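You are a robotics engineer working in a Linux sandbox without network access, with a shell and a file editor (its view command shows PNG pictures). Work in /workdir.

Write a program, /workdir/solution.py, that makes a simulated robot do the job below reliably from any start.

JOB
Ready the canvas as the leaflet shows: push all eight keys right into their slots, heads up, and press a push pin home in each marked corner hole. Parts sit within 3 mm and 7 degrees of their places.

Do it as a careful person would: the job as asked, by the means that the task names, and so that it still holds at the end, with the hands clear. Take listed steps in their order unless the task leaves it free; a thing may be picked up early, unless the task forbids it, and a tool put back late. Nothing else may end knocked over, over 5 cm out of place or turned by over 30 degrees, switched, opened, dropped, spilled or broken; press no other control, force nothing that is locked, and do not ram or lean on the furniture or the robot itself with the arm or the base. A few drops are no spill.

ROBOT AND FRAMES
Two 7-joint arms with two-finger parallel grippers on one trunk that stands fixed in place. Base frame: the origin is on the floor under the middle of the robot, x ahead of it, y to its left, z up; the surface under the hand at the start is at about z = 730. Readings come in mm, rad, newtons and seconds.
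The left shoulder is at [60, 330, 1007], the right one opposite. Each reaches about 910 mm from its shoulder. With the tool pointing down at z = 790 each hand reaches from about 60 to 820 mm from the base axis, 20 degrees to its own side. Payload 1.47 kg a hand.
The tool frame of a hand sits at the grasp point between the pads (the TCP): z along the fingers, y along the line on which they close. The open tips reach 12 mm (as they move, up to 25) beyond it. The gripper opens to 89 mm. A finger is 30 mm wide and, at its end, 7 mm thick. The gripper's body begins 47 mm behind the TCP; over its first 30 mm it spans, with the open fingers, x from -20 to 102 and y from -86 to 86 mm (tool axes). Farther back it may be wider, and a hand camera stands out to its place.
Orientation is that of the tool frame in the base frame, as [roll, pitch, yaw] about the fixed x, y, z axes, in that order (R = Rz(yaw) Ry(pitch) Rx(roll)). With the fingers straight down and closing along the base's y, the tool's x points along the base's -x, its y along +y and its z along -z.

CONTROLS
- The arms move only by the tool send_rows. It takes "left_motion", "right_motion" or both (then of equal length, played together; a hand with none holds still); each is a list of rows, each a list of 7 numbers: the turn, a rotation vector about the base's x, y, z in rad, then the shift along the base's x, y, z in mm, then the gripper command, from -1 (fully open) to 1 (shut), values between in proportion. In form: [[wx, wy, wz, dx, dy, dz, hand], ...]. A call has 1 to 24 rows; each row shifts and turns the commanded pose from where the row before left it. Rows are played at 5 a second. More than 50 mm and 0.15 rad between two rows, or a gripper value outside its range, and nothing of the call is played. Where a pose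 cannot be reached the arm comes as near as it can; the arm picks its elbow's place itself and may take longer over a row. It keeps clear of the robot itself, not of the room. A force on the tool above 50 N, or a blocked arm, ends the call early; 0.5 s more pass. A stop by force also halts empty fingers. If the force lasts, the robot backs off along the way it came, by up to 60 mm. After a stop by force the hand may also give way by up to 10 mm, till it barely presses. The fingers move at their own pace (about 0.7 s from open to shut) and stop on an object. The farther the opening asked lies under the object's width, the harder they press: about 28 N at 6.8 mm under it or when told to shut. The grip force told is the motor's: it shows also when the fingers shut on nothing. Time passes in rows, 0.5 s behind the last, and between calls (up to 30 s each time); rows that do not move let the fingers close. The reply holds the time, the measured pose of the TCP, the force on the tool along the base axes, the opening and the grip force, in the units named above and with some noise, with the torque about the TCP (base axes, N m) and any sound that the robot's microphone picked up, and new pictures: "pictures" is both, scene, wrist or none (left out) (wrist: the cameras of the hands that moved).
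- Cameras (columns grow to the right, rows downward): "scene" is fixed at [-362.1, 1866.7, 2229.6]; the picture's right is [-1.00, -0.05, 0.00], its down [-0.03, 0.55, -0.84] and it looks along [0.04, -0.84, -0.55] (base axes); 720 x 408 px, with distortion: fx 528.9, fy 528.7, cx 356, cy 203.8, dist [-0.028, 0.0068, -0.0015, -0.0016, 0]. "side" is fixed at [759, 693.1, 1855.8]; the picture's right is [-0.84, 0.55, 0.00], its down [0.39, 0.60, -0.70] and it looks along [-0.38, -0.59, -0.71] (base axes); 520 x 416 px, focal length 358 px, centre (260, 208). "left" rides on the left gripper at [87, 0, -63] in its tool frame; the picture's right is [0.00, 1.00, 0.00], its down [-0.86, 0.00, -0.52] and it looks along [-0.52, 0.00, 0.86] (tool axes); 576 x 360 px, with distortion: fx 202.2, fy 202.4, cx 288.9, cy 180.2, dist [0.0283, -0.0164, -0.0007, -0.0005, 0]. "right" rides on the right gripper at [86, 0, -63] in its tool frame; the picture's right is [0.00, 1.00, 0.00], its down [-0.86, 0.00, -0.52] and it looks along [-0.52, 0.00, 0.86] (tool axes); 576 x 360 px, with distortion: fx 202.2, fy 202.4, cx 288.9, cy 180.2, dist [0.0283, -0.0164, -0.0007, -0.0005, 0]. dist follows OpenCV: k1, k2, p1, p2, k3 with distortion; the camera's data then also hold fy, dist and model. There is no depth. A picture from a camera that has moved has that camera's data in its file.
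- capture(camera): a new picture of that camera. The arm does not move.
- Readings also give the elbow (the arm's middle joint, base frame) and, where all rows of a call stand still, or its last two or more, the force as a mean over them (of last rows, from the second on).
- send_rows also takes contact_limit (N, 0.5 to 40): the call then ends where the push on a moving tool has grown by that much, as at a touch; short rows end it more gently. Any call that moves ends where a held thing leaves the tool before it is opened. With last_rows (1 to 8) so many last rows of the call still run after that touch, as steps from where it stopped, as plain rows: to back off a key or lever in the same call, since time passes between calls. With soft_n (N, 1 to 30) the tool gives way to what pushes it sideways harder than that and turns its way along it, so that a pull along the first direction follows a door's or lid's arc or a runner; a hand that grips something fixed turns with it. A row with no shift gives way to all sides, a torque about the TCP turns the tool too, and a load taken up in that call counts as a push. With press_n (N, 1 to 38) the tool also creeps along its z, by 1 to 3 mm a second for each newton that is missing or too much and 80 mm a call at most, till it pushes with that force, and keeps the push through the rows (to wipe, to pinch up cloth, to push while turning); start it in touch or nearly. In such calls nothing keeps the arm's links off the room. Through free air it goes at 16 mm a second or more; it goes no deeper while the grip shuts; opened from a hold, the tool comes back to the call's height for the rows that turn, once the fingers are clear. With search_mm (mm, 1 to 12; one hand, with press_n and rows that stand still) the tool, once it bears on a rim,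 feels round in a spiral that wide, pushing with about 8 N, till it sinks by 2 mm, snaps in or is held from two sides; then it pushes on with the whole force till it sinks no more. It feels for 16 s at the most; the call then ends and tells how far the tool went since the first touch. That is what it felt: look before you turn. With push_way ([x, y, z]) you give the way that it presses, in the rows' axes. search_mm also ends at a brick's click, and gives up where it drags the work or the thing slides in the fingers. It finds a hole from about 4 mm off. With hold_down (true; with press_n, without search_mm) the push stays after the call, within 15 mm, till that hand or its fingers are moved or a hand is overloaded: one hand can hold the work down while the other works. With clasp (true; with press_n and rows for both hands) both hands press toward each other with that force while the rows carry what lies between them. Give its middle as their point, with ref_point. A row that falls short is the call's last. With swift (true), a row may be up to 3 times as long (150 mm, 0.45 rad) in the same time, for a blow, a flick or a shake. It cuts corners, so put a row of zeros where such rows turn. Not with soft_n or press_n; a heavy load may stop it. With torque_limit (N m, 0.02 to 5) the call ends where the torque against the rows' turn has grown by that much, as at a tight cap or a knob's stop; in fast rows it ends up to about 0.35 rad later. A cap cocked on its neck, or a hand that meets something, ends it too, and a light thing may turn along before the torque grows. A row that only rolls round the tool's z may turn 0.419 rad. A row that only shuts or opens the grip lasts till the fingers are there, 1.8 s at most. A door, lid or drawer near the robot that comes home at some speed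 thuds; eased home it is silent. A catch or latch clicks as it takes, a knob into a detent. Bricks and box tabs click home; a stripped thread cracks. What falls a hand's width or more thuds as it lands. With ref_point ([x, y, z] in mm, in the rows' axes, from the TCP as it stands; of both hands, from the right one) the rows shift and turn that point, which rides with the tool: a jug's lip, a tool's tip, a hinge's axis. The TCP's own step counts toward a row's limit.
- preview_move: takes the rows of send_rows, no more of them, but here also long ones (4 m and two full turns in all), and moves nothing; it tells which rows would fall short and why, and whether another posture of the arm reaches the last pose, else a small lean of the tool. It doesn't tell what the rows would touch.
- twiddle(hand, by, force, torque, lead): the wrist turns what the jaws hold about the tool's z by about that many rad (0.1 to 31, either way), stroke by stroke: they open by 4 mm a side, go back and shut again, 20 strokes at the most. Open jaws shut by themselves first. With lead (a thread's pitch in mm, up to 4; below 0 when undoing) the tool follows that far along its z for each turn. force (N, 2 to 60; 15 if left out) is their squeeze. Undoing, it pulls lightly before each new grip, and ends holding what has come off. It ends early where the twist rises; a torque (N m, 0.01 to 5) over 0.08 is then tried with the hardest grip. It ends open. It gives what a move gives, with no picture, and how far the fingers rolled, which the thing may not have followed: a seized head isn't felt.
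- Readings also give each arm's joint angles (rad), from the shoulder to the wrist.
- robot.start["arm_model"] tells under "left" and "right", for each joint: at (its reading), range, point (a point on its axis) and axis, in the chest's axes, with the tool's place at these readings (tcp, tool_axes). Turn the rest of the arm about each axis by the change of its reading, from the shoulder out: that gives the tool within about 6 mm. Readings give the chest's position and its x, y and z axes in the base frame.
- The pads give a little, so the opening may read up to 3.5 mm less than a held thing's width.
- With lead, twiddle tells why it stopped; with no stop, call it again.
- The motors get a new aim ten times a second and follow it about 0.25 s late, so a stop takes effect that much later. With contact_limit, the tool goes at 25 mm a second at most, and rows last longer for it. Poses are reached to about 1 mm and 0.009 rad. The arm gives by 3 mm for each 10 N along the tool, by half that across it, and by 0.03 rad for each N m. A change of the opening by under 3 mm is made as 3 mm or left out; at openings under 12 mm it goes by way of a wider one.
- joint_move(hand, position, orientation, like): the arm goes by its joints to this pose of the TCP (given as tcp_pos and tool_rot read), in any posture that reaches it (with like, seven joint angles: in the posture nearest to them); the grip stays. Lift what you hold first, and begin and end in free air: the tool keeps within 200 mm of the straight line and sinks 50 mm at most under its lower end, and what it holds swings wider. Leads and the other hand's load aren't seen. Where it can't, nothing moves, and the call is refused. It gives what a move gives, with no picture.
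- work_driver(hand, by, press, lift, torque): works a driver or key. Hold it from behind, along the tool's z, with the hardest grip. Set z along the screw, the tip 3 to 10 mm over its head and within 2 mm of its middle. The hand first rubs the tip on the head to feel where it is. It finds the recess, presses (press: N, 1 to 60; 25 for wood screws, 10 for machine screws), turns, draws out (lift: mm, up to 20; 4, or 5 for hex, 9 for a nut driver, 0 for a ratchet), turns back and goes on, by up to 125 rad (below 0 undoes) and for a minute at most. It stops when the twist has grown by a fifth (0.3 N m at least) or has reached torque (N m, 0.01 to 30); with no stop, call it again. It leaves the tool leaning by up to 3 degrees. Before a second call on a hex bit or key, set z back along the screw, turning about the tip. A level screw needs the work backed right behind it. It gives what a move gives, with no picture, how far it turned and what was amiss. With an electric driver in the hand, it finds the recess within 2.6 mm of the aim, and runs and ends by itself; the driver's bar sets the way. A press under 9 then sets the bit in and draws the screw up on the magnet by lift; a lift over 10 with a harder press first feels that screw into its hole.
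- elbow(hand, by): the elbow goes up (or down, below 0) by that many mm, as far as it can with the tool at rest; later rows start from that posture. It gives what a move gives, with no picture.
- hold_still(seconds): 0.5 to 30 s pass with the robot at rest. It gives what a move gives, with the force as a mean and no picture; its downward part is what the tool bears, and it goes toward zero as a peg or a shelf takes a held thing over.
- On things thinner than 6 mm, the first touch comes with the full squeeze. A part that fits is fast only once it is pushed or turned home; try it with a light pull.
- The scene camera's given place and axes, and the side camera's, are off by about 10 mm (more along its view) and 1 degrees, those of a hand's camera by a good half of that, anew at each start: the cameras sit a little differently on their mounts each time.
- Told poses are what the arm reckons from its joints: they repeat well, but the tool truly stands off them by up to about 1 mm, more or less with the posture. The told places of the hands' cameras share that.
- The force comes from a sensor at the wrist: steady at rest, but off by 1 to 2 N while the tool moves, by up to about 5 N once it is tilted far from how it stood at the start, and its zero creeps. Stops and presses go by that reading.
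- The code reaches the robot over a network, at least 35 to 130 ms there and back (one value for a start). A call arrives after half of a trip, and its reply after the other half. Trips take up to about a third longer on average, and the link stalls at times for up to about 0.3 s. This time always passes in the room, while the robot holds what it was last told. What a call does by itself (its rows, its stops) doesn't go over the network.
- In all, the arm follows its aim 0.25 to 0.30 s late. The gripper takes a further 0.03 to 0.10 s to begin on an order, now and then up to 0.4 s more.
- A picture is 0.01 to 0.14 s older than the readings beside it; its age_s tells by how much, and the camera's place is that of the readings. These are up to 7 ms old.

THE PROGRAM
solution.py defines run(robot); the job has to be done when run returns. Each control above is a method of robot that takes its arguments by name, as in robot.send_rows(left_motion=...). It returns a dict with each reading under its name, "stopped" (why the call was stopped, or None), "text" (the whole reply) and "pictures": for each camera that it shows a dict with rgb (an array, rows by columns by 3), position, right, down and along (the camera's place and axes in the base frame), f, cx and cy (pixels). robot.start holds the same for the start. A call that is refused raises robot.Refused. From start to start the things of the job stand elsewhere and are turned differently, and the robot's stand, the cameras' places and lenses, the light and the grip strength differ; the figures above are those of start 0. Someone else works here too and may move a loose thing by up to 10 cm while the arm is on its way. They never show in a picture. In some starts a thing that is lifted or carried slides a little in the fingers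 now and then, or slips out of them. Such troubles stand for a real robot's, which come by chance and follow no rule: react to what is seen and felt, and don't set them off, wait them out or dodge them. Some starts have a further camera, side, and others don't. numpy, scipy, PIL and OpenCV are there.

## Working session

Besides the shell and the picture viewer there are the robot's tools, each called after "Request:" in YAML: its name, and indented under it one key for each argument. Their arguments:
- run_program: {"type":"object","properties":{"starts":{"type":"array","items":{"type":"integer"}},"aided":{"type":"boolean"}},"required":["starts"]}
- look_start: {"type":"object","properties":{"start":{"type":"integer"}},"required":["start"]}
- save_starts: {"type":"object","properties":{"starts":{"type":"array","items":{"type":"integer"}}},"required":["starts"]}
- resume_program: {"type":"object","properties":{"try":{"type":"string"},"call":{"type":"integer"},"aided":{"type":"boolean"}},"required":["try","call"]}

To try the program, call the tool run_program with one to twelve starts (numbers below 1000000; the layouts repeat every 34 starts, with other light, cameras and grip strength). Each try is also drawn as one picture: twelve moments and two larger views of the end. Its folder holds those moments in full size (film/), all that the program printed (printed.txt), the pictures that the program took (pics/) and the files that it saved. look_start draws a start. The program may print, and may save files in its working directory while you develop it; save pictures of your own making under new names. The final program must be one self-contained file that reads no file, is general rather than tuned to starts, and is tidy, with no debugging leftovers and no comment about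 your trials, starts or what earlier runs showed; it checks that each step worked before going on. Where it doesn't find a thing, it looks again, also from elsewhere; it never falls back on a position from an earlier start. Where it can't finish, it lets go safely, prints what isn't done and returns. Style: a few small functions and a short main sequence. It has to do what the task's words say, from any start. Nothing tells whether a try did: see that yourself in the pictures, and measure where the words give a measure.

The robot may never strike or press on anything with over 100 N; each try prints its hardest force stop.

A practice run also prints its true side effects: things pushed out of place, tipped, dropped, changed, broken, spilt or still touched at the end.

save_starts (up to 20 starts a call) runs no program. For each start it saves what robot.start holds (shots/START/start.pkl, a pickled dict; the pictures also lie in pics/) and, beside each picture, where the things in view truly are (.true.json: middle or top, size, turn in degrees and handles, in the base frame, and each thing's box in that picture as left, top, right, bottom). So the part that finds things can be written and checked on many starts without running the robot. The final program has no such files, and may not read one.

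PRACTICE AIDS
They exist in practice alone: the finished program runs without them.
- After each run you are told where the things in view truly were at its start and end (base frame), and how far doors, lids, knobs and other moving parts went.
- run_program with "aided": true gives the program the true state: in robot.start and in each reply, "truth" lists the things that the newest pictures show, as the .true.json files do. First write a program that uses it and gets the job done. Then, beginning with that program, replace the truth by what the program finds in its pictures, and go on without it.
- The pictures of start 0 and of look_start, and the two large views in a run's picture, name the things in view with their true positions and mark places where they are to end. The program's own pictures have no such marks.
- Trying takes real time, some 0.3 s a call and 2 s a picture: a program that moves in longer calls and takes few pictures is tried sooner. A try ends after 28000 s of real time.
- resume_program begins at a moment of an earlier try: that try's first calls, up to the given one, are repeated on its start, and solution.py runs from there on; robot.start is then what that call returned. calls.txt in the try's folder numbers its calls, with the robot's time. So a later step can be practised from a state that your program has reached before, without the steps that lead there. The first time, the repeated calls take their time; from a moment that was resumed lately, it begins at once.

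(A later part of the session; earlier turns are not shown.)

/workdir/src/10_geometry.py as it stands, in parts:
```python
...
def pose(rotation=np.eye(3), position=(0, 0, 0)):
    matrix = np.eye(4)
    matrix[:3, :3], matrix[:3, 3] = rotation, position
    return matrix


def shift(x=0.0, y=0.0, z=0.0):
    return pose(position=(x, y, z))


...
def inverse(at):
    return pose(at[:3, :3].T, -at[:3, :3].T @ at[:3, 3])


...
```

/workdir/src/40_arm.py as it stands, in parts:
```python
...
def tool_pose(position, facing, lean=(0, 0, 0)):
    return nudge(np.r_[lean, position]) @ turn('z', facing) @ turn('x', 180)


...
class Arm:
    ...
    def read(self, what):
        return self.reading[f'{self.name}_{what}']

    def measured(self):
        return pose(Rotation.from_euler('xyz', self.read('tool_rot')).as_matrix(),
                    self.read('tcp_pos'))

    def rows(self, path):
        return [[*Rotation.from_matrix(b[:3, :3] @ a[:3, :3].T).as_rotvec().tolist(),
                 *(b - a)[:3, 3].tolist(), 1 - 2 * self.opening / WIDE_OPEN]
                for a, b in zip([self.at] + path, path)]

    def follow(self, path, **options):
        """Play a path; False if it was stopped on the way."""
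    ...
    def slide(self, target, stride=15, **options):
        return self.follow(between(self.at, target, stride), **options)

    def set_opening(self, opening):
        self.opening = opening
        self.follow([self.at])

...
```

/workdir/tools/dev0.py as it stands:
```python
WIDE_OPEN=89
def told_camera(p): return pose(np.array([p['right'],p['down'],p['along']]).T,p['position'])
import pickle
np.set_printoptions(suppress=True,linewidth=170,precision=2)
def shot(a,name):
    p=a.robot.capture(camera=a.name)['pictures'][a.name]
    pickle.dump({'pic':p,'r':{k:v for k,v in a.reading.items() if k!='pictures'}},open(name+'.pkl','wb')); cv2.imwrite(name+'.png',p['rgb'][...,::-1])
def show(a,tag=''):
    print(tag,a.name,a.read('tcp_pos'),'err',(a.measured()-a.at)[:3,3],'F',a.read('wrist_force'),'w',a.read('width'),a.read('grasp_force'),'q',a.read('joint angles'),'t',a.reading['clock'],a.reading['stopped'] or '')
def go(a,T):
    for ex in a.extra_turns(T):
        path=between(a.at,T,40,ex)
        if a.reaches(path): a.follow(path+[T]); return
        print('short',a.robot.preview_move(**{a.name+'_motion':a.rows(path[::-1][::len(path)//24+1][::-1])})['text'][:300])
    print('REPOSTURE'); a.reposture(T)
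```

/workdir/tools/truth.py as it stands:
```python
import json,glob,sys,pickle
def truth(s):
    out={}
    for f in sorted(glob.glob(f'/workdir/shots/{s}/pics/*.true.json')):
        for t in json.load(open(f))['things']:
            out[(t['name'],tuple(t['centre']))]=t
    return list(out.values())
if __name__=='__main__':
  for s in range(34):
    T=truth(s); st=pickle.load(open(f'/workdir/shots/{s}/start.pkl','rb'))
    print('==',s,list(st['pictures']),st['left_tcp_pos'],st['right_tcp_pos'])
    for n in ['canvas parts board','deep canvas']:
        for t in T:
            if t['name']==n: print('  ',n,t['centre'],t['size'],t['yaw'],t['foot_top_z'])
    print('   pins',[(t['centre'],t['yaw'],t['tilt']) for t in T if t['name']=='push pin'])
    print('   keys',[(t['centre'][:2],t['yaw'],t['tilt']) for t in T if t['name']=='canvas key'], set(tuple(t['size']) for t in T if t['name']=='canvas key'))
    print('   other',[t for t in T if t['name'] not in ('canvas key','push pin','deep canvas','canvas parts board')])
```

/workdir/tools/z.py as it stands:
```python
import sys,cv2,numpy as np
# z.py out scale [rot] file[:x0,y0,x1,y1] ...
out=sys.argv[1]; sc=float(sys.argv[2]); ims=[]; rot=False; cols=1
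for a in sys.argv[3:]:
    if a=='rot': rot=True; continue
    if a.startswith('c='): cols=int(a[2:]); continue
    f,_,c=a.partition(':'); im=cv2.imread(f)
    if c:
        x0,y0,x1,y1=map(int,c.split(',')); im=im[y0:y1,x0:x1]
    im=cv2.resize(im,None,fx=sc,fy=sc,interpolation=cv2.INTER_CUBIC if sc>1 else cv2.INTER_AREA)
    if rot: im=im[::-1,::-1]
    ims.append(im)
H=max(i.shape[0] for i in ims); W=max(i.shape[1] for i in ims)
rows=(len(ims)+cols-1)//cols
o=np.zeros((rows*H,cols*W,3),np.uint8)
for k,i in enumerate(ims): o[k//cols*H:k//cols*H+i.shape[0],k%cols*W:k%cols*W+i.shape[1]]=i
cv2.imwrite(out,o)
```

```bash
cd /workdir; R=runs/004_start0; python3 tools/z.py view/a.png 1.6 rot c=2 $R/leaf0.png $R/leaf1.png $R/leaf2.png $R/leaf3.png; R=runs/007_start7; python3 tools/z.py view/b.png 2 c=2 $R/l00.png:100,0,500,250 $R/l01.png:100,0,500,250 $R/l02.png:100,0,500,250 $R/l03.png:100,0,500,250 $R/l04.png:100,0,500,250 $R/l06.png:100,0,500,250
```

```text
(no output)
```

View /workdir/view/a.png

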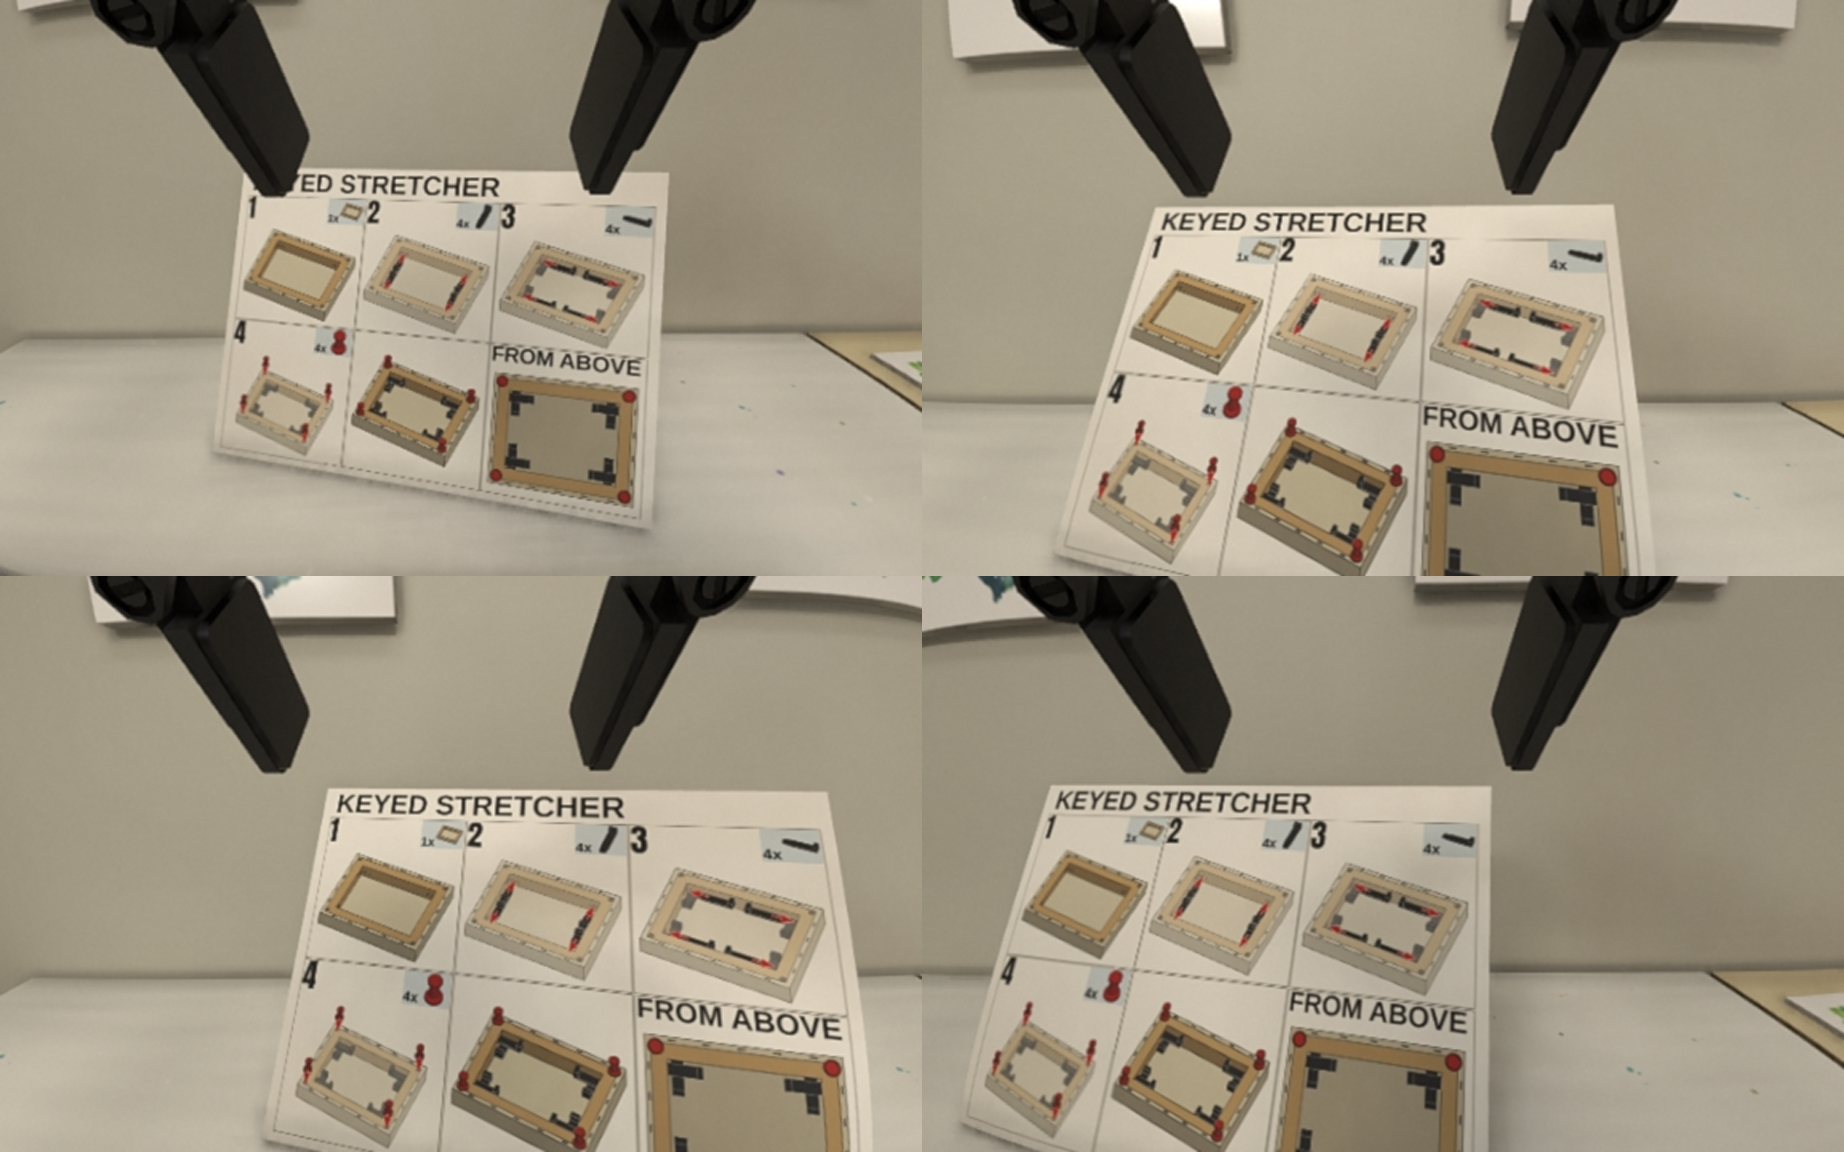

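View /workdir/view/b.png

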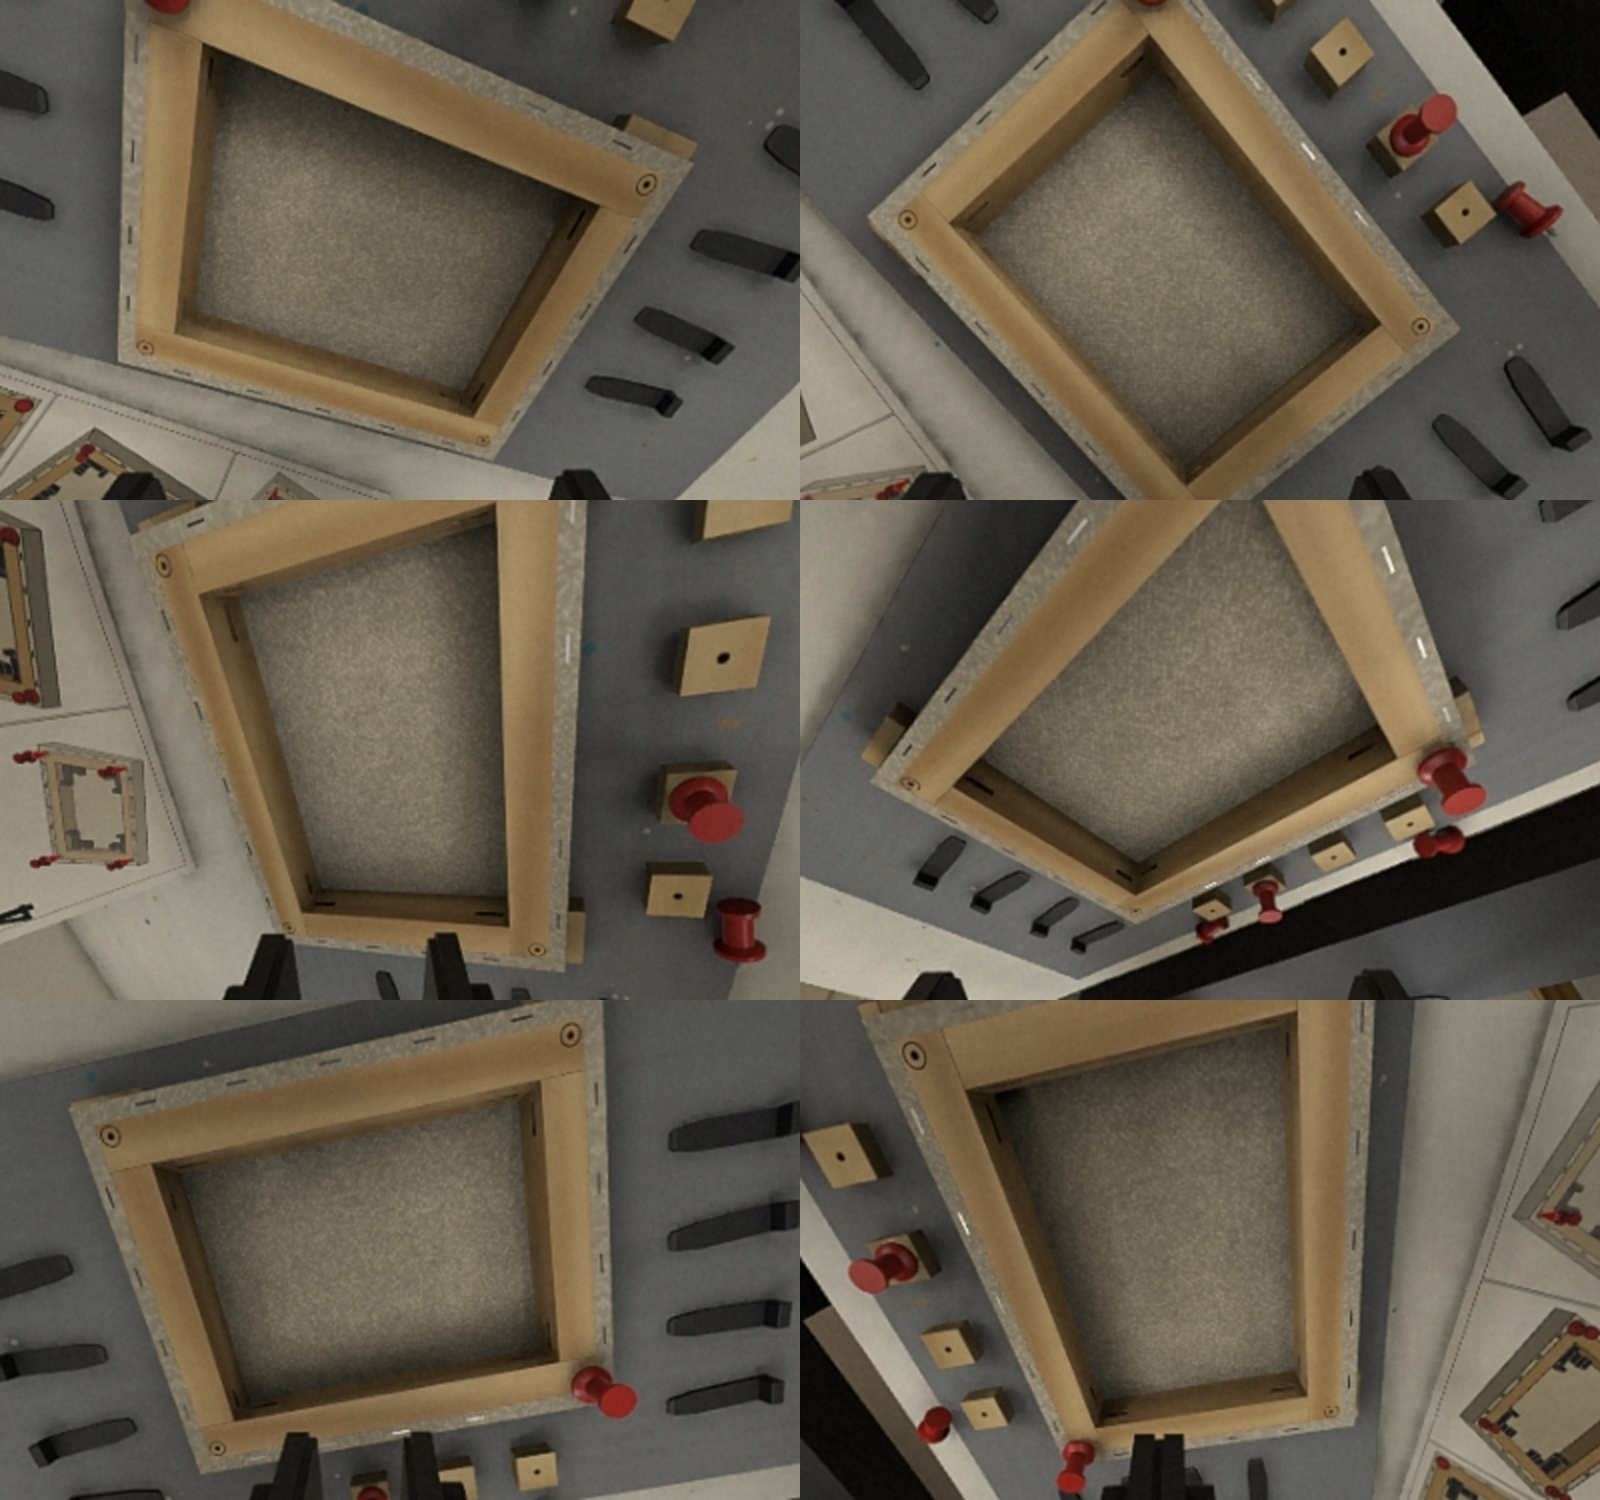

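```bash
cd /workdir; R=runs/004_start0; python3 tools/z.py view/a.png 7 rot c=2 $R/leaf1.png:260,0,390,110 $R/leaf3.png:340,0,470,110 runs/007_start7/l03.png:380,95,480,175 runs/007_start7/l04.png:360,160,460,240
```

```text
(no output)
```

View /workdir/view/a.png

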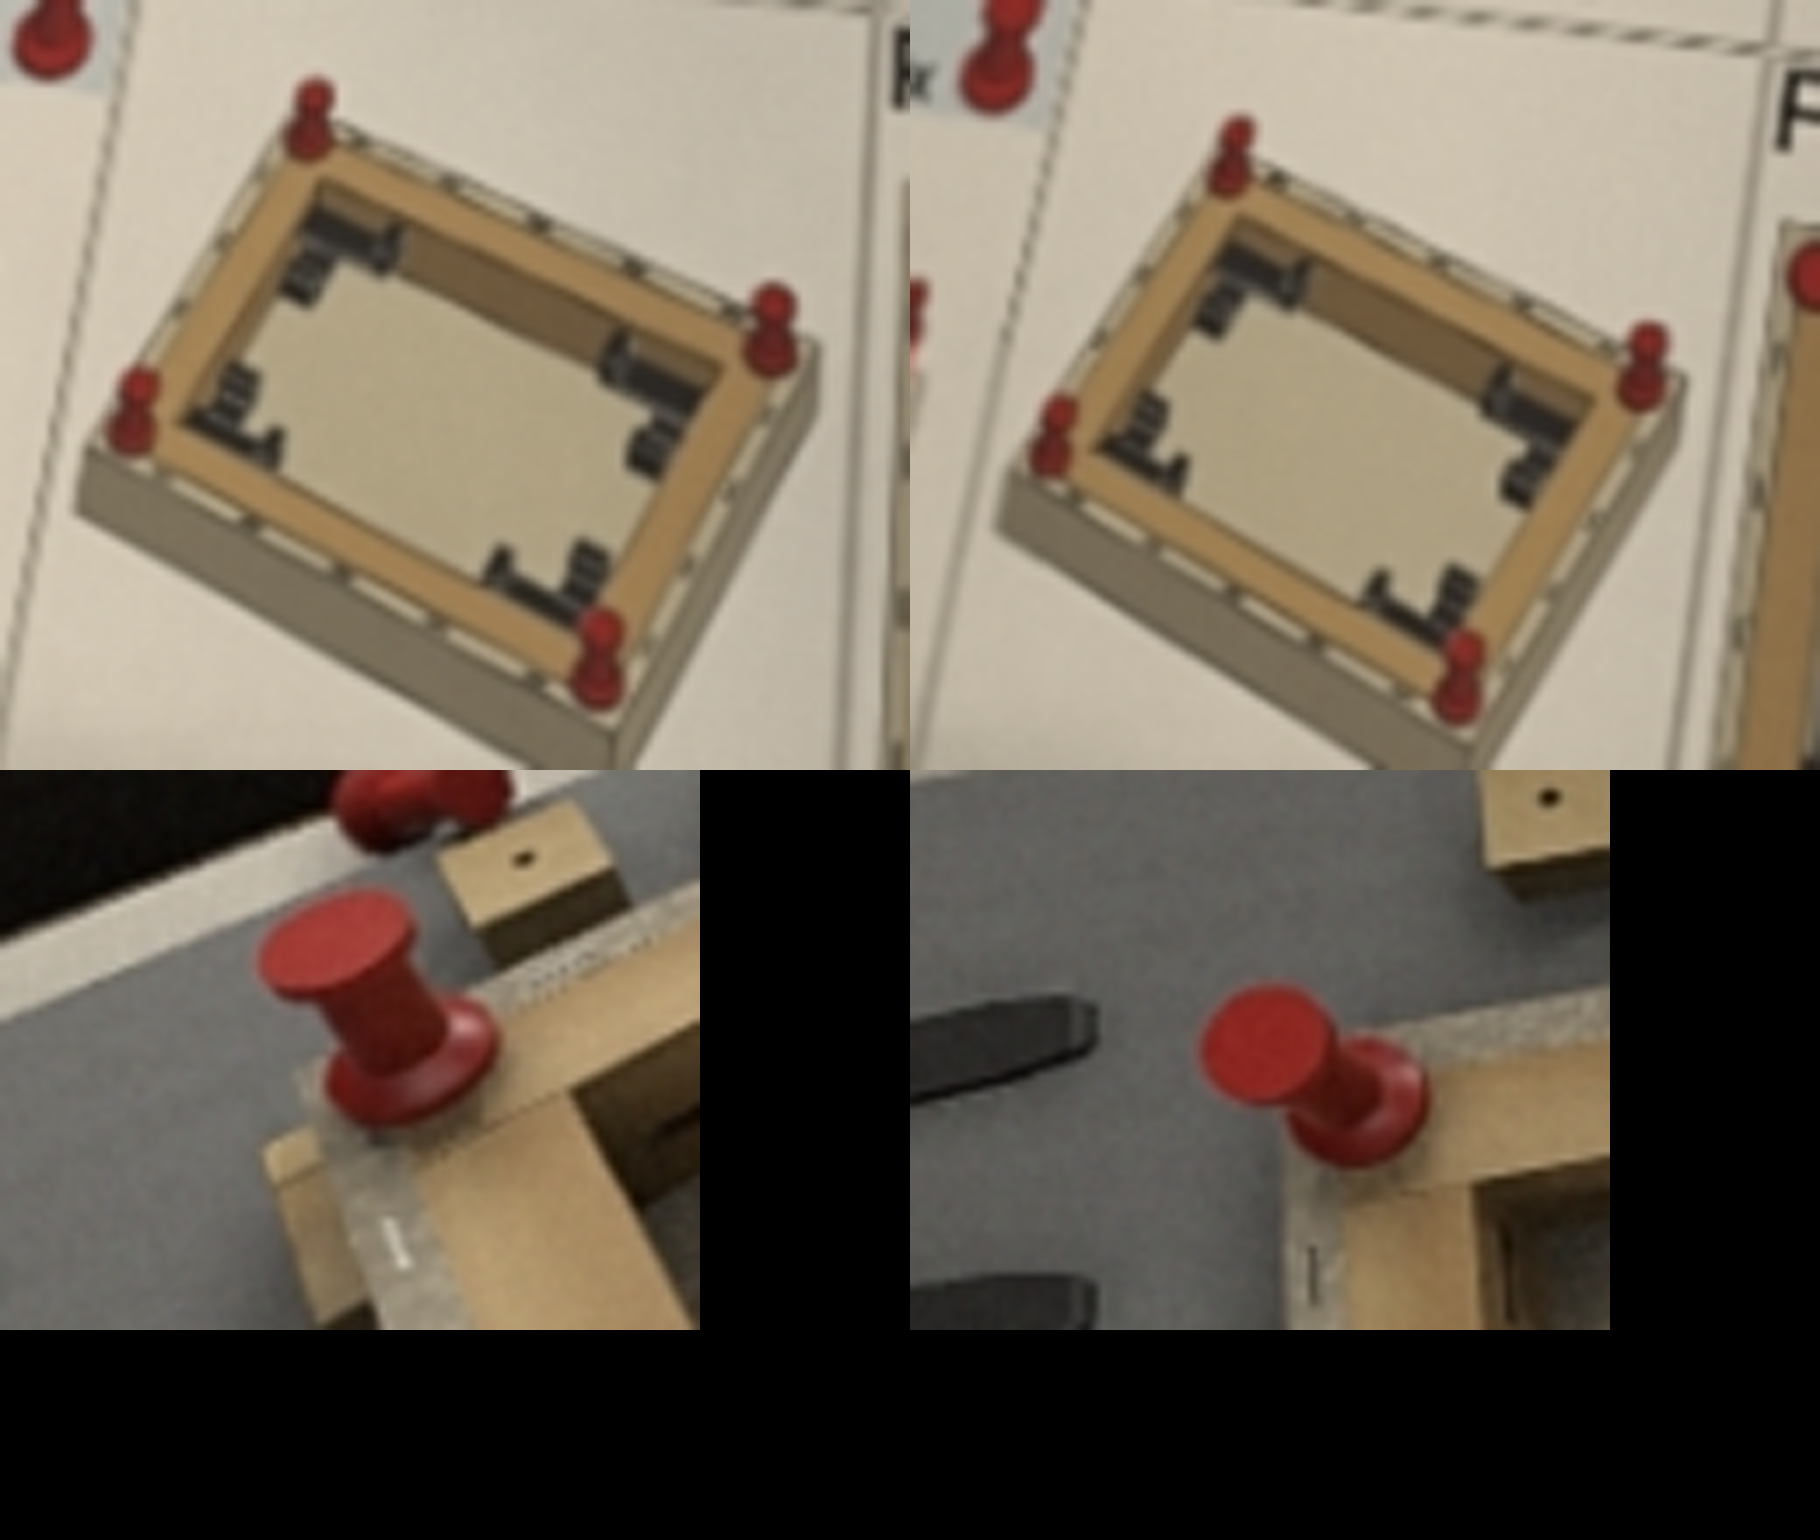

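```bash
cd /workdir; cat > tools/leaf.py <<'E'
exec(open('/workdir/src/10_geometry.py').read())
import pickle
np.set_printoptions(suppress=True,precision=2)
for f,x0,P in (('leaf1',260,None),('leaf3',340,None)):
    im=cv2.imread(f'runs/004_start0/{f}.png')[0:110,x0:x0+130]; im=cv2.resize(im,None,fx=12,fy=12,interpolation=cv2.INTER_CUBIC)[::-1,::-1].copy()
    cv2.imwrite(f'view/{f}.png',im)
W=np.array([[-127,-101.5,0],[127,101.5,0],[127,-101.5,0],[-97,71.5,0],[97,71.5,0],[-97,-71.5,0],[-127,-101.5,-36],[127,101.5,-36]])
def go(I,caps,fl):
    I=np.array(I,float)
    def proj(z,P):
        M=np.r_[z,1].reshape(3,4); q=np.c_[P,np.ones(len(P))]@M.T; return q[:,:2]/q[:,2:]
    A=np.linalg.lstsq(np.c_[W,np.ones(len(W))],I,rcond=None)[0].T
    z=least_squares(lambda z:np.r_[(proj(z,W)-I).ravel(),z[10]*3000],np.r_[A.ravel(),0,0,0],x_scale='jac').x
    print('res',(proj(z,W)-I).ravel())
    H=np.array([[-112,86.5],[112,86.5],[-112,-86.5],[112,-86.5]])
    for h,c,f in zip(H,caps,fl):
        print([ (round(r.x[0],1),round(r.cost**.5,1)) for r in [least_squares(lambda s:proj(z,np.array([[*h,s[0]]]))[0]-t,[0.]) for t in (c,f)]])
go([(88,445),(820,345),(614,735),(322,178),(725,365),(180,422),(77,510),(815,403)],[(315,97),(773,302),(140,386),(603,628)],[(309,137),(770,352),(132,430),(597,686)])
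E
python3 tools/leaf.py
```

```text
res [ 1.12  1.38  0.07 -2.99  1.02 -0.47  1.6  -0.76 -1.46  1.05 -2.33  1.93
 -0.25 -2.54  0.23  2.41]
[(np.float64(27.2), np.float64(1.5)), (np.float64(1.1), np.float64(0.8))]
[(np.float64(30.0), np.float64(2.2)), (np.float64(1.1), np.float64(1.3))]
[(np.float64(29.2), np.float64(2.0)), (np.float64(2.8), np.float64(1.6))]
[(np.float64(30.5), np.float64(0.0)), (np.float64(-0.1), np.float64(0.2))]
```

```bash
cd /workdir; awk '{printf "%s %s %s | ", $1,$2,$4} END{print ""}' runs/007_start7/calls.txt; python3 -c "
import pickle;print(pickle.load(open('runs/007_start7/C.pk','rb')))"; python3 -c "
import sys; sys.path.insert(0,'tools')
from truth import truth
print([t for t in truth(7) if t['name'] not in ('canvas key',)])"
```

```text
1 2.9 joint_move | 2 5.8 joint_move | 3 5.9 preview_move | 4 9.5 send_rows | 5 9.6 capture | 6 9.8 preview_move | 7 12.0 send_rows | 8 12.1 capture | 9 12.2 preview_move | 10 14.5 send_rows | 11 14.6 capture | 12 14.7 preview_move | 13 17.3 send_rows | 14 17.4 capture | 15 17.6 preview_move | 16 20.0 send_rows | 17 20.1 capture | 18 20.2 preview_move | 19 23.5 send_rows | 20 23.6 capture | 21 23.7 preview_move | 22 25.9 send_rows | 23 26.0 capture | 24 26.1 preview_move | 25 28.2 send_rows | 26 28.3 capture | 27 28.4 preview_move | 28 31.2 send_rows | 29 31.4 capture | 30 32.6 send_rows | 31 34.6 send_rows | 32 36.4 send_rows | 33 36.5 preview_move | 34 42.0 send_rows | 35 42.8 send_rows | 36 44.2 send_rows | 37 44.4 capture | 38 45.6 send_rows | 39 46.9 send_rows | 40 47.0 capture | 41 47.8 send_rows | 42 48.6 send_rows | 43 49.5 send_rows | 44 50.3 send_rows | 45 52.0 send_rows | 46 52.1 preview_move | 47 53.5 send_rows | 48 53.6 capture | 49 54.7 send_rows | 50 55.5 send_rows | 51 56.4 send_rows | 52 57.2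 send_rows | 53 58.0 send_rows | 54 58.9 send_rows | 55 59.8 send_rows | 56 60.6 send_rows | 57 61.5 send_rows | 58 62.3 send_rows | 59 63.1 send_rows | 60 64.1 send_rows | 61 64.9 send_rows | 62 65.8 send_rows | 63 66.6 send_rows | 64 67.5 send_rows | 65 68.3 send_rows | 66 69.1 send_rows | 67 70.2 send_rows | 68 71.6 send_rows | 69 71.7 capture | 70 73.0 send_rows | 71 74.0 send_rows | 72 74.9 send_rows | 73 75.7 send_rows | 74 76.5 send_rows | 75 77.4 send_rows | 76 78.2 send_rows | 77 79.1 send_rows | 78 79.9 send_rows | 79 81.8 send_rows | 80 83.4 send_rows | 81 83.5 preview_move | 82 86.3 send_rows | 83 86.4 preview_move | 84 90.3 send_rows | 85 90.4 capture | 86 90.5 preview_move | 87 92.8 send_rows | 88 92.8 capture | 89 93.0 preview_move | 90 95.6 send_rows | 91 95.7 capture | 92 95.8 preview_move | 93 99.3 send_rows | 94 99.4 capture | 95 99.5 preview_move | 96 101.9 send_rows | 97 102.0 capture | 98 102.2 preview_move | 99 104.8 send_rows | 100 104.9 capture | 101 105.0 preview_move | 102 107.2 send_rows | 103 107.3 capture | 104 107.5 preview_move | 105 109.5 send_rows | 106 109.6 capture | 107 109.7 preview_move | 108 112.6 send_rows | 109 112.7 capture | 110 113.9 send_rows | 111 116.1 send_rows | 112 117.9 send_rows | 113 119.5 send_rows | 114 119.7 preview_move | 115 124.1 send_rows | 
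[480. -30. 777.]
[{'name': 'push pin', 'centre': [293.0, 83.0, 751.0], 'size': [22.0, 22.0, 40.0], 'yaw': -149.0, 'tilt': 94, 'foot_top_z': [737.0, 766.0]}, {'name': 'push pin', 'centre': [325.0, 0.0, 764.0], 'size': [22.0, 22.0, 40.0], 'yaw': -90.0, 'tilt': 0, 'foot_top_z': [744.0, 784.0]}, {'name': 'push pin', 'centre': [325.0, -60.0, 764.0], 'size': [22.0, 22.0, 40.0], 'yaw': -90.0, 'tilt': 0, 'foot_top_z': [744.0, 784.0]}, {'name': 'push pin', 'centre': [273.0, -128.0, 743.0], 'size': [22.0, 22.0, 40.0], 'yaw': 132.0, 'tilt': 69, 'foot_top_z': [725.0, 761.0]}, {'name': 'deep canvas', 'centre': [480.0, -30.0, 759.0], 'size': [254.0, 203.0, 36.0], 'yaw': -90.0, 'tilt': 0, 'foot_top_z': [741.0, 777.0], 'box': [79, 228, 137, 259]}, {'name': 'canvas parts board', 'centre': [450.0, -30.0, 743.0], 'size': [660.0, 330.0, 27.0], 'yaw': -90.0, 'tilt': 0, 'foot_top_z': [730.0, 757.0], 'box': [53, 219, 162, 286]}, {'name': 'canvas leaflet', 'centre': [755.0, -161.0, 863.0], 'size': [420.0, 193.0, 265.0], 'yaw': -97.0, 'tilt': 0, 'foot_top_z': [730.0, 995.0], 'box': [16, 178, 100, 258]}]
```

```bash
cd /workdir; cat > tools/exp1.py <<'E'
def pins(a): 
    r=a.robot.send_rows(**{a.name+'_motion':a.rows([a.at])},pictures='wrist'); print('   ',[(t['centre'],t['tilt'],t['foot_top_z']) for t in r['truth'] if t['name']=='push pin' and t['centre'][2]>770], [t['centre'] for t in r['truth'] if t['name']=='deep canvas'])
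def sh(a,tag): print(tag,a.read('tcp_pos'),'cmd',a.at[:3,3],'F',a.read('wrist_force'),'w',a.read('width'),a.reading['stopped'] or '', [l for l in a.reading['text'].split('\n') if 'sound' in l or 'click' in l or 'heard' in l])
def run(robot):
    robot.start.setdefault('arm_model',pickle.load(open('/workdir/shots/7/start.pkl','rb'))['arm_model'])
    r=robot.hold_still(seconds=.5); robot.start.update({k:v for k,v in r.items() if k!='pictures'}); robot.start['pictures']=robot.capture(camera='right')['pictures']
    a=Arm(robot,'right'); C=np.array([480,-30,777.])
    H=tool_pose(C+[-86.5,-112,28-12+25],180-45)
    a.opening=0; a.slide(shift(z=22)@H); a.slide(shift(z=17)@H); sh(a,'over')
    a.follow([a.at]*15,press_n=38); sh(a,'press38'); print(a.reading['text'][:600]); a.at=a.measured()
    a.slide(shift(z=40)@H); pins(a)
    # second pin, fine steps
    a.opening=32; P=np.array([325,0,764.]); T=tool_pose(P+[0,0,20-12+25],180-45)
    a.slide(shift(z=50)@H); go(a,shift(z=70)@T); a.slide(shift(z=20)@T); a.at=a.measured(); a.slide(T); a.set_opening(0); sh(a,'grip'); G=a.measured()[:3,3]-P
    a.slide(shift(z=70)@T)
    H=tool_pose(C+[-86.5,112,8]+G,180-45)
    go(a,shift(z=32)@H); a.slide(shift(z=15)@H); a.at=a.measured(); a.slide(shift(z=13)@H); sh(a,'hover'); print('home',H[:3,3])
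    for z in np.arange(12,-9,-.75):
        a.slide(shift(z=z)@H); sh(a,f'push{z} dz {a.measured()[2,3]-H[2,3]:.1f}')
        if a.read('wrist_force')[2]>15: break
    pins(a)
    for z in np.arange(z+2,12,1.5):
        a.slide(shift(z=z)@H); sh(a,f'pull{z} dz {a.measured()[2,3]-H[2,3]:.1f}')
    pins(a)
    a.slide(shift(z=-2)@H,1); sh(a,'again'); a.slide(a.measured()); a.set_opening(30); a.slide(shift(z=60)@H); pins(a)
    # leaflet
    a.opening=89
    n=np.array([-.81*.993,.81*.12,.59]); n/=np.linalg.norm(n); down=np.array([0,0,1.])-n*n[2]; down/=np.linalg.norm(down)
    for k,d in enumerate((170,140)):
        cam=pose(np.array([np.cross(down,-n),down,-n]).T,np.array([712,-160,795])+n*d)
        T=cam@inverse(a.mount)
        if k==0: go(a,shift(z=60)@a.at); go(a,shift(x=-60,z=40)@T)
        a.slide(T,contact_limit=3); shot(a,f'leaf{k}')
    a.slide(shift(x=-60,z=60)@T)
E
cat src/10_geometry.py src/40_arm.py tools/dev0.py tools/exp1.py > solution.py
```

```text
(no output)
```

Request:
resume_program:
  try: "007_start7"
  call: 68
  aided: true

```text
start 7: the program ran to its end; ended at 142 s after 69 calls; force stops 0; side effects: none; picture: runs/008_start7/film.png
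truly, at the start (base frame, mm): canvas key middle [351.0, 183.0, 748.0], turned -94.0 degrees; canvas key middle [351.0, -243.0, 748.0], turned 93.0 degrees; canvas key middle [404.0, 183.0, 748.0], turned -85.0 degrees; canvas key middle [404.0, -243.0, 748.0], turned 88.0 degrees; canvas key middle [461.0, 183.0, 748.0], turned -94.0 degrees; canvas key middle [461.0, -243.0, 748.0], turned 93.0 degrees; canvas key middle [514.0, 183.0, 748.0], turned -85.0 degrees; canvas key middle [514.0, -243.0, 748.0], turned 88.0 degrees; push pin middle [293.0, 83.0, 751.0], turned -149.0 degrees; push pin middle [325.0, 0.0, 764.0], turned -90.0 degrees; push pin middle [325.0, -60.0, 764.0], turned -90.0 degrees; push pin middle [273.0, -128.0, 743.0], turned 132.0 degrees; deep canvas middle [480.0, -30.0, 759.0], turned -90.0 degrees; canvas parts board middle [450.0, -30.0, 743.0], turned -90.0 degrees; canvas leaflet middle [755.0, -161.0, 863.0], turned -97.0 degrees
truly, at the end (base frame, mm): canvas key middle [351.0, 183.0, 748.0], turned -94.0 degrees; canvas key middle [351.0, -243.0, 748.0], turned 93.0 degrees; canvas key middle [404.0, 183.0, 748.0], turned -85.0 degrees; canvas key middle [405.0, -243.0, 748.0], turned 88.0 degrees; canvas key middle [461.0, 183.0, 748.0], turned -94.0 degrees; canvas key middle [461.0, -243.0, 748.0], turned 93.0 degrees; canvas key middle [514.0, 183.0, 748.0], turned -85.0 degrees; canvas key middle [515.0, -243.0, 748.0], turned 88.0 degrees; push pin middle [293.0, 83.0, 751.0], turned -149.0 degrees; push pin middle [394.0, 82.0, 790.0], turned -90.0 degrees; push pin middle [393.0, -143.0, 789.0], turned -105.0 degrees; push pin middle [272.0, -127.0, 743.0], turned 130.0 degrees; canvas leaflet middle [755.0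, -161.0, 863.0], turned -97.0 degrees; deep canvas middle [480.0, -30.0, 759.0], turned -90.0 degrees; canvas parts board middle [450.0, -30.0, 743.0], turned -90.0 degrees
5.3 [394.3, 82.8, 823.6] cmd [394.1   81.8  820.55] F [-1.5, -2.3, 7.4] w 17.6  []
push1.5 dz 5.3 [394.3, 82.8, 823.6] cmd [394.1  81.8 819.8] F [-1.4, -2.1, 7.3] w 17.6  []
push0.75 dz 4.9 [394.6, 82.7, 823.2] cmd [394.1   81.8  819.05] F [-0.9, -1.9, 8.6] w 17.6  []
push0.0 dz 4.4 [395.3, 83.5, 822.7] cmd [394.1  81.8 818.3] F [-1.1, -2.4, 10.1] w 18.0  []
push-0.75 dz 4.3 [395.3, 83.5, 822.6] cmd [394.1   81.8  817.55] F [-1.0, -2.1, 9.7] w 18.0  []
push-1.5 dz 4.3 [395.2, 83.4, 822.6] cmd [394.1  81.8 816.8] F [-0.4, -1.3, 10.1] w 18.0  []
push-2.25 dz 4.1 [395.2, 83.4, 822.4] cmd [394.1   81.8  816.05] F [-0.8, -1.6, 11.3] w 18.0  []
push-3.0 dz 3.9 [395.5, 83.6, 822.2] cmd [394.1  81.8 815.3] F [-1.1, -2.0, 12.9] w 18.0  []
push-3.75 dz 3.9 [395.4, 84.0, 822.2] cmd [394.1   81.8  814.55] F [-1.0, -2.4, 13.1] w 18.0  []
push-4.5 dz 3.7 [395.7, 84.2, 822.0] cmd [394.1  81.8 813.8] F [-1.3, -2.7, 14.6] w 18.0  []
push-5.25 dz 3.6 [395.8, 84.3, 821.9] cmd [394.1   81.8  813.05] F [-1.1, -2.4, 15.8] w 18.0  []
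    [([395.0, 84.0, 789.0], 4, [768.0, 810.0]), ([393.0, -141.0, 789.0], 1, [768.0, 809.0])] [[480.0, -30.0, 759.0]]
pull-3.25 dz 3.6 [395.9, 84.3, 821.9] cmd [394.1   81.8  815.05] F [-0.4, -1.1, 12.3] w 18.0  []
pull-1.75 dz 3.6 [395.8, 84.2, 821.9] cmd [394.1   81.8  816.55] F [0.7, 0.1, 9.0] w 18.0  []
pull-0.25 dz 3.6 [395.8, 84.2, 821.9] cmd [394.1   81.8  818.05] F [1.3, 1.0, 7.0] w 18.0  []
pull1.25 dz 3.6 [395.5, 83.8, 821.9] cmd [394.1   81.8  819.55] F [2.0, 1.9, 3.8] w 18.0  []
pull2.75 dz 3.6 [395.3, 83.7, 821.9] cmd [394.1   81.8  821.05] F [1.9, 1.8, 2.6] w 18.0  []
pull4.25 dz 3.7 [394.5, 82.9, 822.0] cmd [394.1   81.8  822.55] F [1.5, 1.3, 0.5] w 18.0  []
pull5.75 dz 3.8 [394.4, 82.5, 822.1] cmd [394.1   81.8  824.05] F [2.6, 2.3, -1.7] w 18.0  []
pull7.25 dz 5.0 [394.6, 82.1, 823.3] cmd [394.1   81.8  825.55] F [1.5, 1.0, -2.9] w 18.0  []
pull8.75 dz 6.6 [394.7, 81.9, 824.9] cmd [394.1   81.8  827.05] F [0.9, -0.2, -2.5] w 18.0  []
pull10.25 dz 8.5 [394.9, 81.9, 826.8] cmd [394.1   81.8  828.55] F [1.7, -0.7, -3.1] w 18.0  []
pull11.75 dz 9.7 [394.9, 82.4, 828.0] cmd [394.1   81.8  830.05] F [1.8, -0.1, -3.3] w 18.0  []
    [([394.0, 82.0, 795.0], 3, [775.0, 816.0]), ([394.0, -143.0, 792.0], 1, [772.0, 812.0])] [[480.0, -30.0, 762.0]]
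again [394.9, 82.8, 822.2] cmd [394.1  81.8 816.3] F [-2.6, -3.9, 11.2] w 18.0  []
    [([394.0, 82.0, 790.0], 2, [769.0, 810.0]), ([393.0, -143.0, 789.0], 1, [769.0, 809.0])] [[480.0, -30.0, 759.0]]
```

```bash
cd /workdir; head -32 runs/008_start7/printed.txt; python3 tools/z.py view/a.png 2 rot c=1 runs/008_start7/leaf0.png runs/008_start7/leaf1.png
```

```text
over [392.8, -142.4, 834.8] cmd [ 393.5 -142.   835. ] F [0.3, -0.1, -0.5] w 0.0  []
press38 [396.6, -139.7, 832.9] cmd [ 393.5 -142.   835. ] F [-9.3, -6.7, 37.4] w 0.0  []
clock: 78.4
left_tcp_pos: [399.4, 520.0, 1020.0]
left_tool_rot: [-3.138, -0.004, -1.574]
left_wrist_force: [-0.2, 0.5, 0.2]
left_mean force: [-0.11, 0.48, 0.17]
left_torque: [-0.08, -0.02, 0.01]
left_width: 88.7
left_grasp_force: 0.0
left_joint angles: [-0.475, -0.298, -0.033, 2.196, -0.005, 1.244, -2.079]
left_elbow: [26.8, 315.0, 1301.9]
right_tcp_pos: [396.6, -139.7, 832.9]
right_tool_rot: [3.136, -0.002, 2.356]
right_wrist_force: [-9.3, -6.7, 37.4]
right_mean force: [-8.81, -6.26, 33.32]
right_torque: [-0.2, 0.42, 0.02]
right_width: 0.0
right_grasp_force: 21.0
right_joint angles: [0.796, -
    [([393.0, -142.0, 789.0], 2, [768.0, 809.0])] [[480.0, -30.0, 759.0]]
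grip [325.6, -0.2, 797.3] cmd [325.   0. 797.] F [0.2, -0.3, -0.3] w 17.6  []
hover [393.7, 82.6, 830.9] cmd [394.1  81.8 831.3] F [0.5, -0.2, 0.0] w 17.6  []
home [394.1  81.8 818.3]
push12.0 dz 12.7 [393.9, 82.4, 831.0] cmd [394.1  81.8 830.3] F [0.5, -0.3, -0.1] w 17.6  []
push11.25 dz 11.5 [393.9, 82.4, 829.8] cmd [394.1   81.8  829.55] F [0.3, -0.3, 0.0] w 17.6  []
push10.5 dz 10.9 [394.1, 82.4, 829.2] cmd [394.1  81.8 828.8] F [0.4, -0.1, 0.1] w 17.6  []
push9.75 dz 10.4 [394.3, 82.5, 828.7] cmd [394.1   81.8  828.05] F [0.3, -0.1, 1.0] w 17.6  []
push9.0 dz 9.7 [394.3, 82.2, 828.0] cmd [394.1  81.8 827.3] F [0.2, -0.2, 1.7] w 17.6  []
push8.25 dz 9.4 [394.3, 82.2, 827.7] cmd [394.1   81.8  826.55] F [0.1, -0.3, 2.2] w 17.6  []
push7.5 dz 8.7 [394.2, 82.3, 827.0] cmd [394.1  81.8 825.8] F [-0.3, -0.8, 3.5] w 17.6  []
push6.75 dz 8.4 [394.2, 82.3, 826.7] cmd [394.1   81.8  825.05] F [-0.5, -1.0, 4.1] w 17.6  []
```

View /workdir/view/a.png

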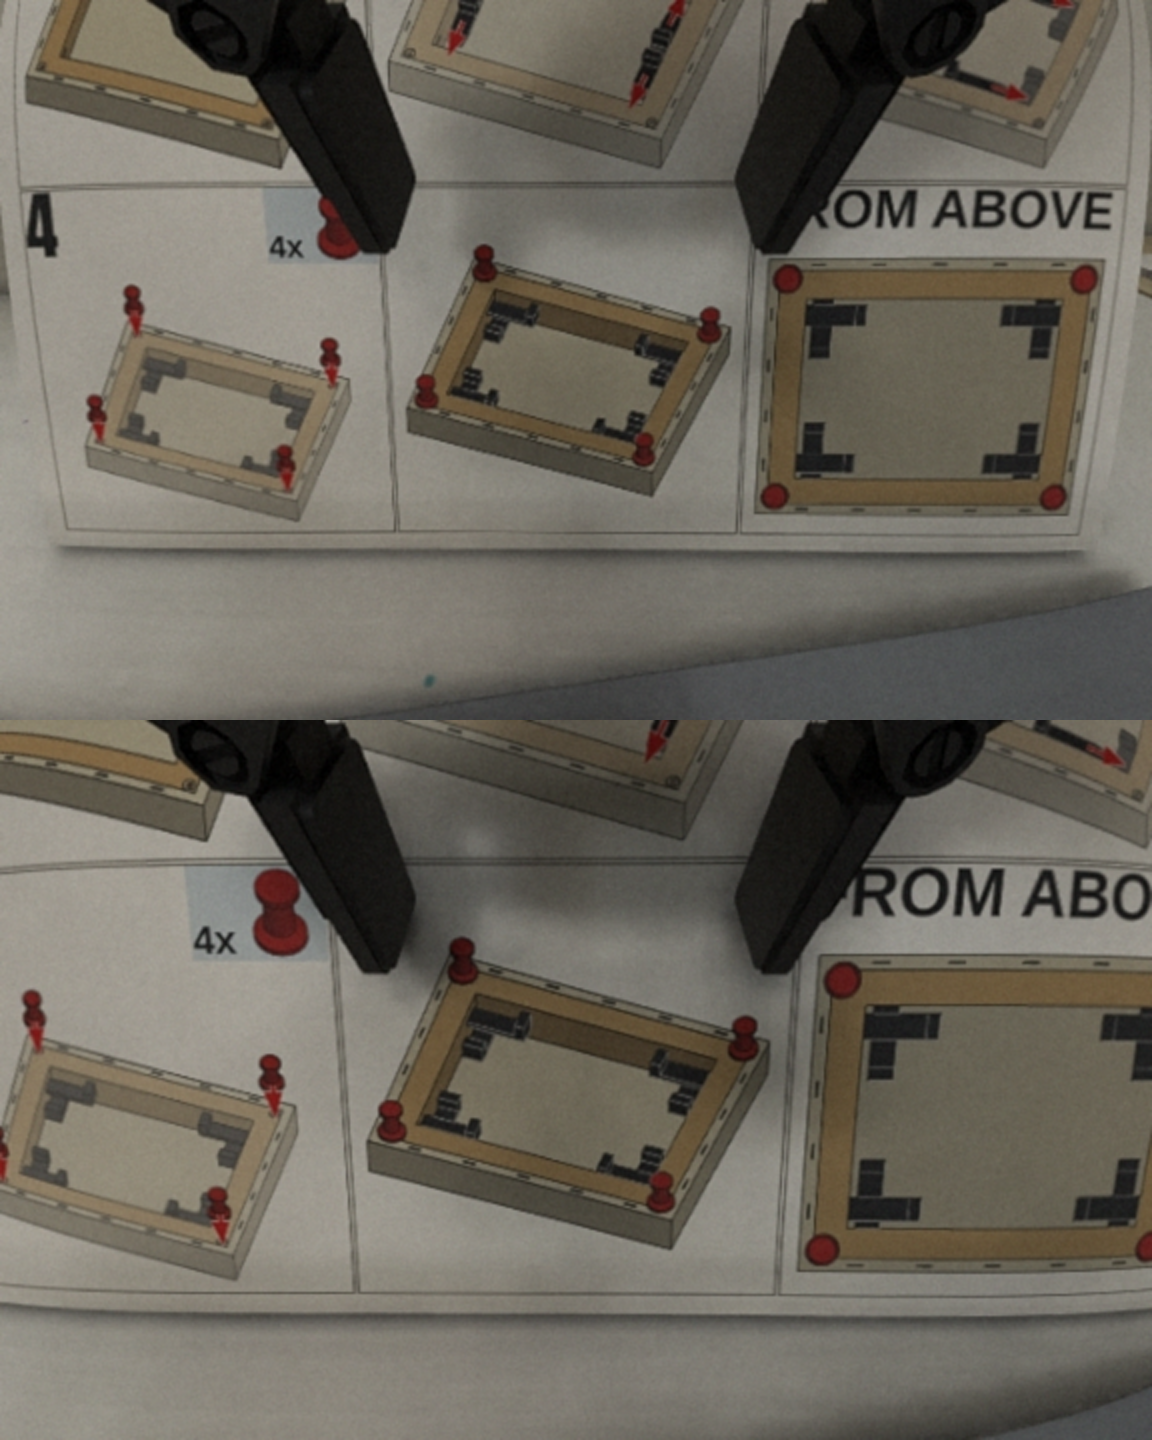

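```bash
cd /workdir; sed -n 32,42p runs/008_start7/printed.txt; python3 - <<'E'
import pickle,cv2,numpy as np
p=pickle.load(open('runs/008_start7/leaf1.pkl','rb'))['pic']
K=np.array([[p['f'],0,p['cx']],[0,p['fy'],p['cy']],[0,0,1]])
s=8; K2=np.array([[-p['f']*s,0,870],[0,-p['f']*s,80],[0,0,1]])
m=cv2.initUndistortRectifyMap(K,np.array(p['dist']),None,K2,(1750,1350),cv2.CV_32FC1)
K2[1,2]=600; m=cv2.initUndistortRectifyMap(K,np.array(p['dist']),None,K2,(1750,1350),cv2.CV_32FC1)
im=cv2.remap(p['rgb'],*m,cv2.INTER_CUBIC); cv2.imwrite('view/a.png',cv2.convertScaleAbs(im[...,::-1],alpha=1.8))
E
```

```text
push6.75 dz 8.4 [394.2, 82.3, 826.7] cmd [394.1   81.8  825.05] F [-0.5, -1.0, 4.1] w 17.6  []
push6.0 dz 8.3 [394.2, 82.3, 826.6] cmd [394.1  81.8 824.3] F [-0.4, -1.2, 4.4] w 17.6  []
push5.25 dz 7.8 [394.4, 82.5, 826.1] cmd [394.1   81.8  823.55] F [-0.7, -1.7, 5.4] w 17.6  []
push4.5 dz 6.2 [394.3, 82.7, 824.5] cmd [394.1  81.8 822.8] F [-0.6, -1.2, 4.2] w 17.6  []
push3.75 dz 5.7 [394.3, 82.7, 824.0] cmd [394.1   81.8  822.05] F [-0.9, -1.6, 5.7] w 17.6  []
push3.0 dz 5.7 [394.2, 82.7, 824.0] cmd [394.1  81.8 821.3] F [-1.2, -2.0, 6.1] w 17.6  []
push2.25 dz 5.3 [394.3, 82.8, 823.6] cmd [394.1   81.8  820.55] F [-1.5, -2.3, 7.4] w 17.6  []
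push1.5 dz 5.3 [394.3, 82.8, 823.6] cmd [394.1  81.8 819.8] F [-1.4, -2.1, 7.3] w 17.6  []
push0.75 dz 4.9 [394.6, 82.7, 823.2] cmd [394.1   81.8  819.05] F [-0.9, -1.9, 8.6] w 17.6  []
push0.0 dz 4.4 [395.3, 83.5, 822.7] cmd [394.1  81.8 818.3] F [-1.1, -2.4, 10.1] w 18.0  []
push-0.75 dz 4.3 [395.3, 83.5, 822.6] cmd [394.1   81.8  817.55] F [-1.0, -2.1, 9.7] w 18.0  []
```

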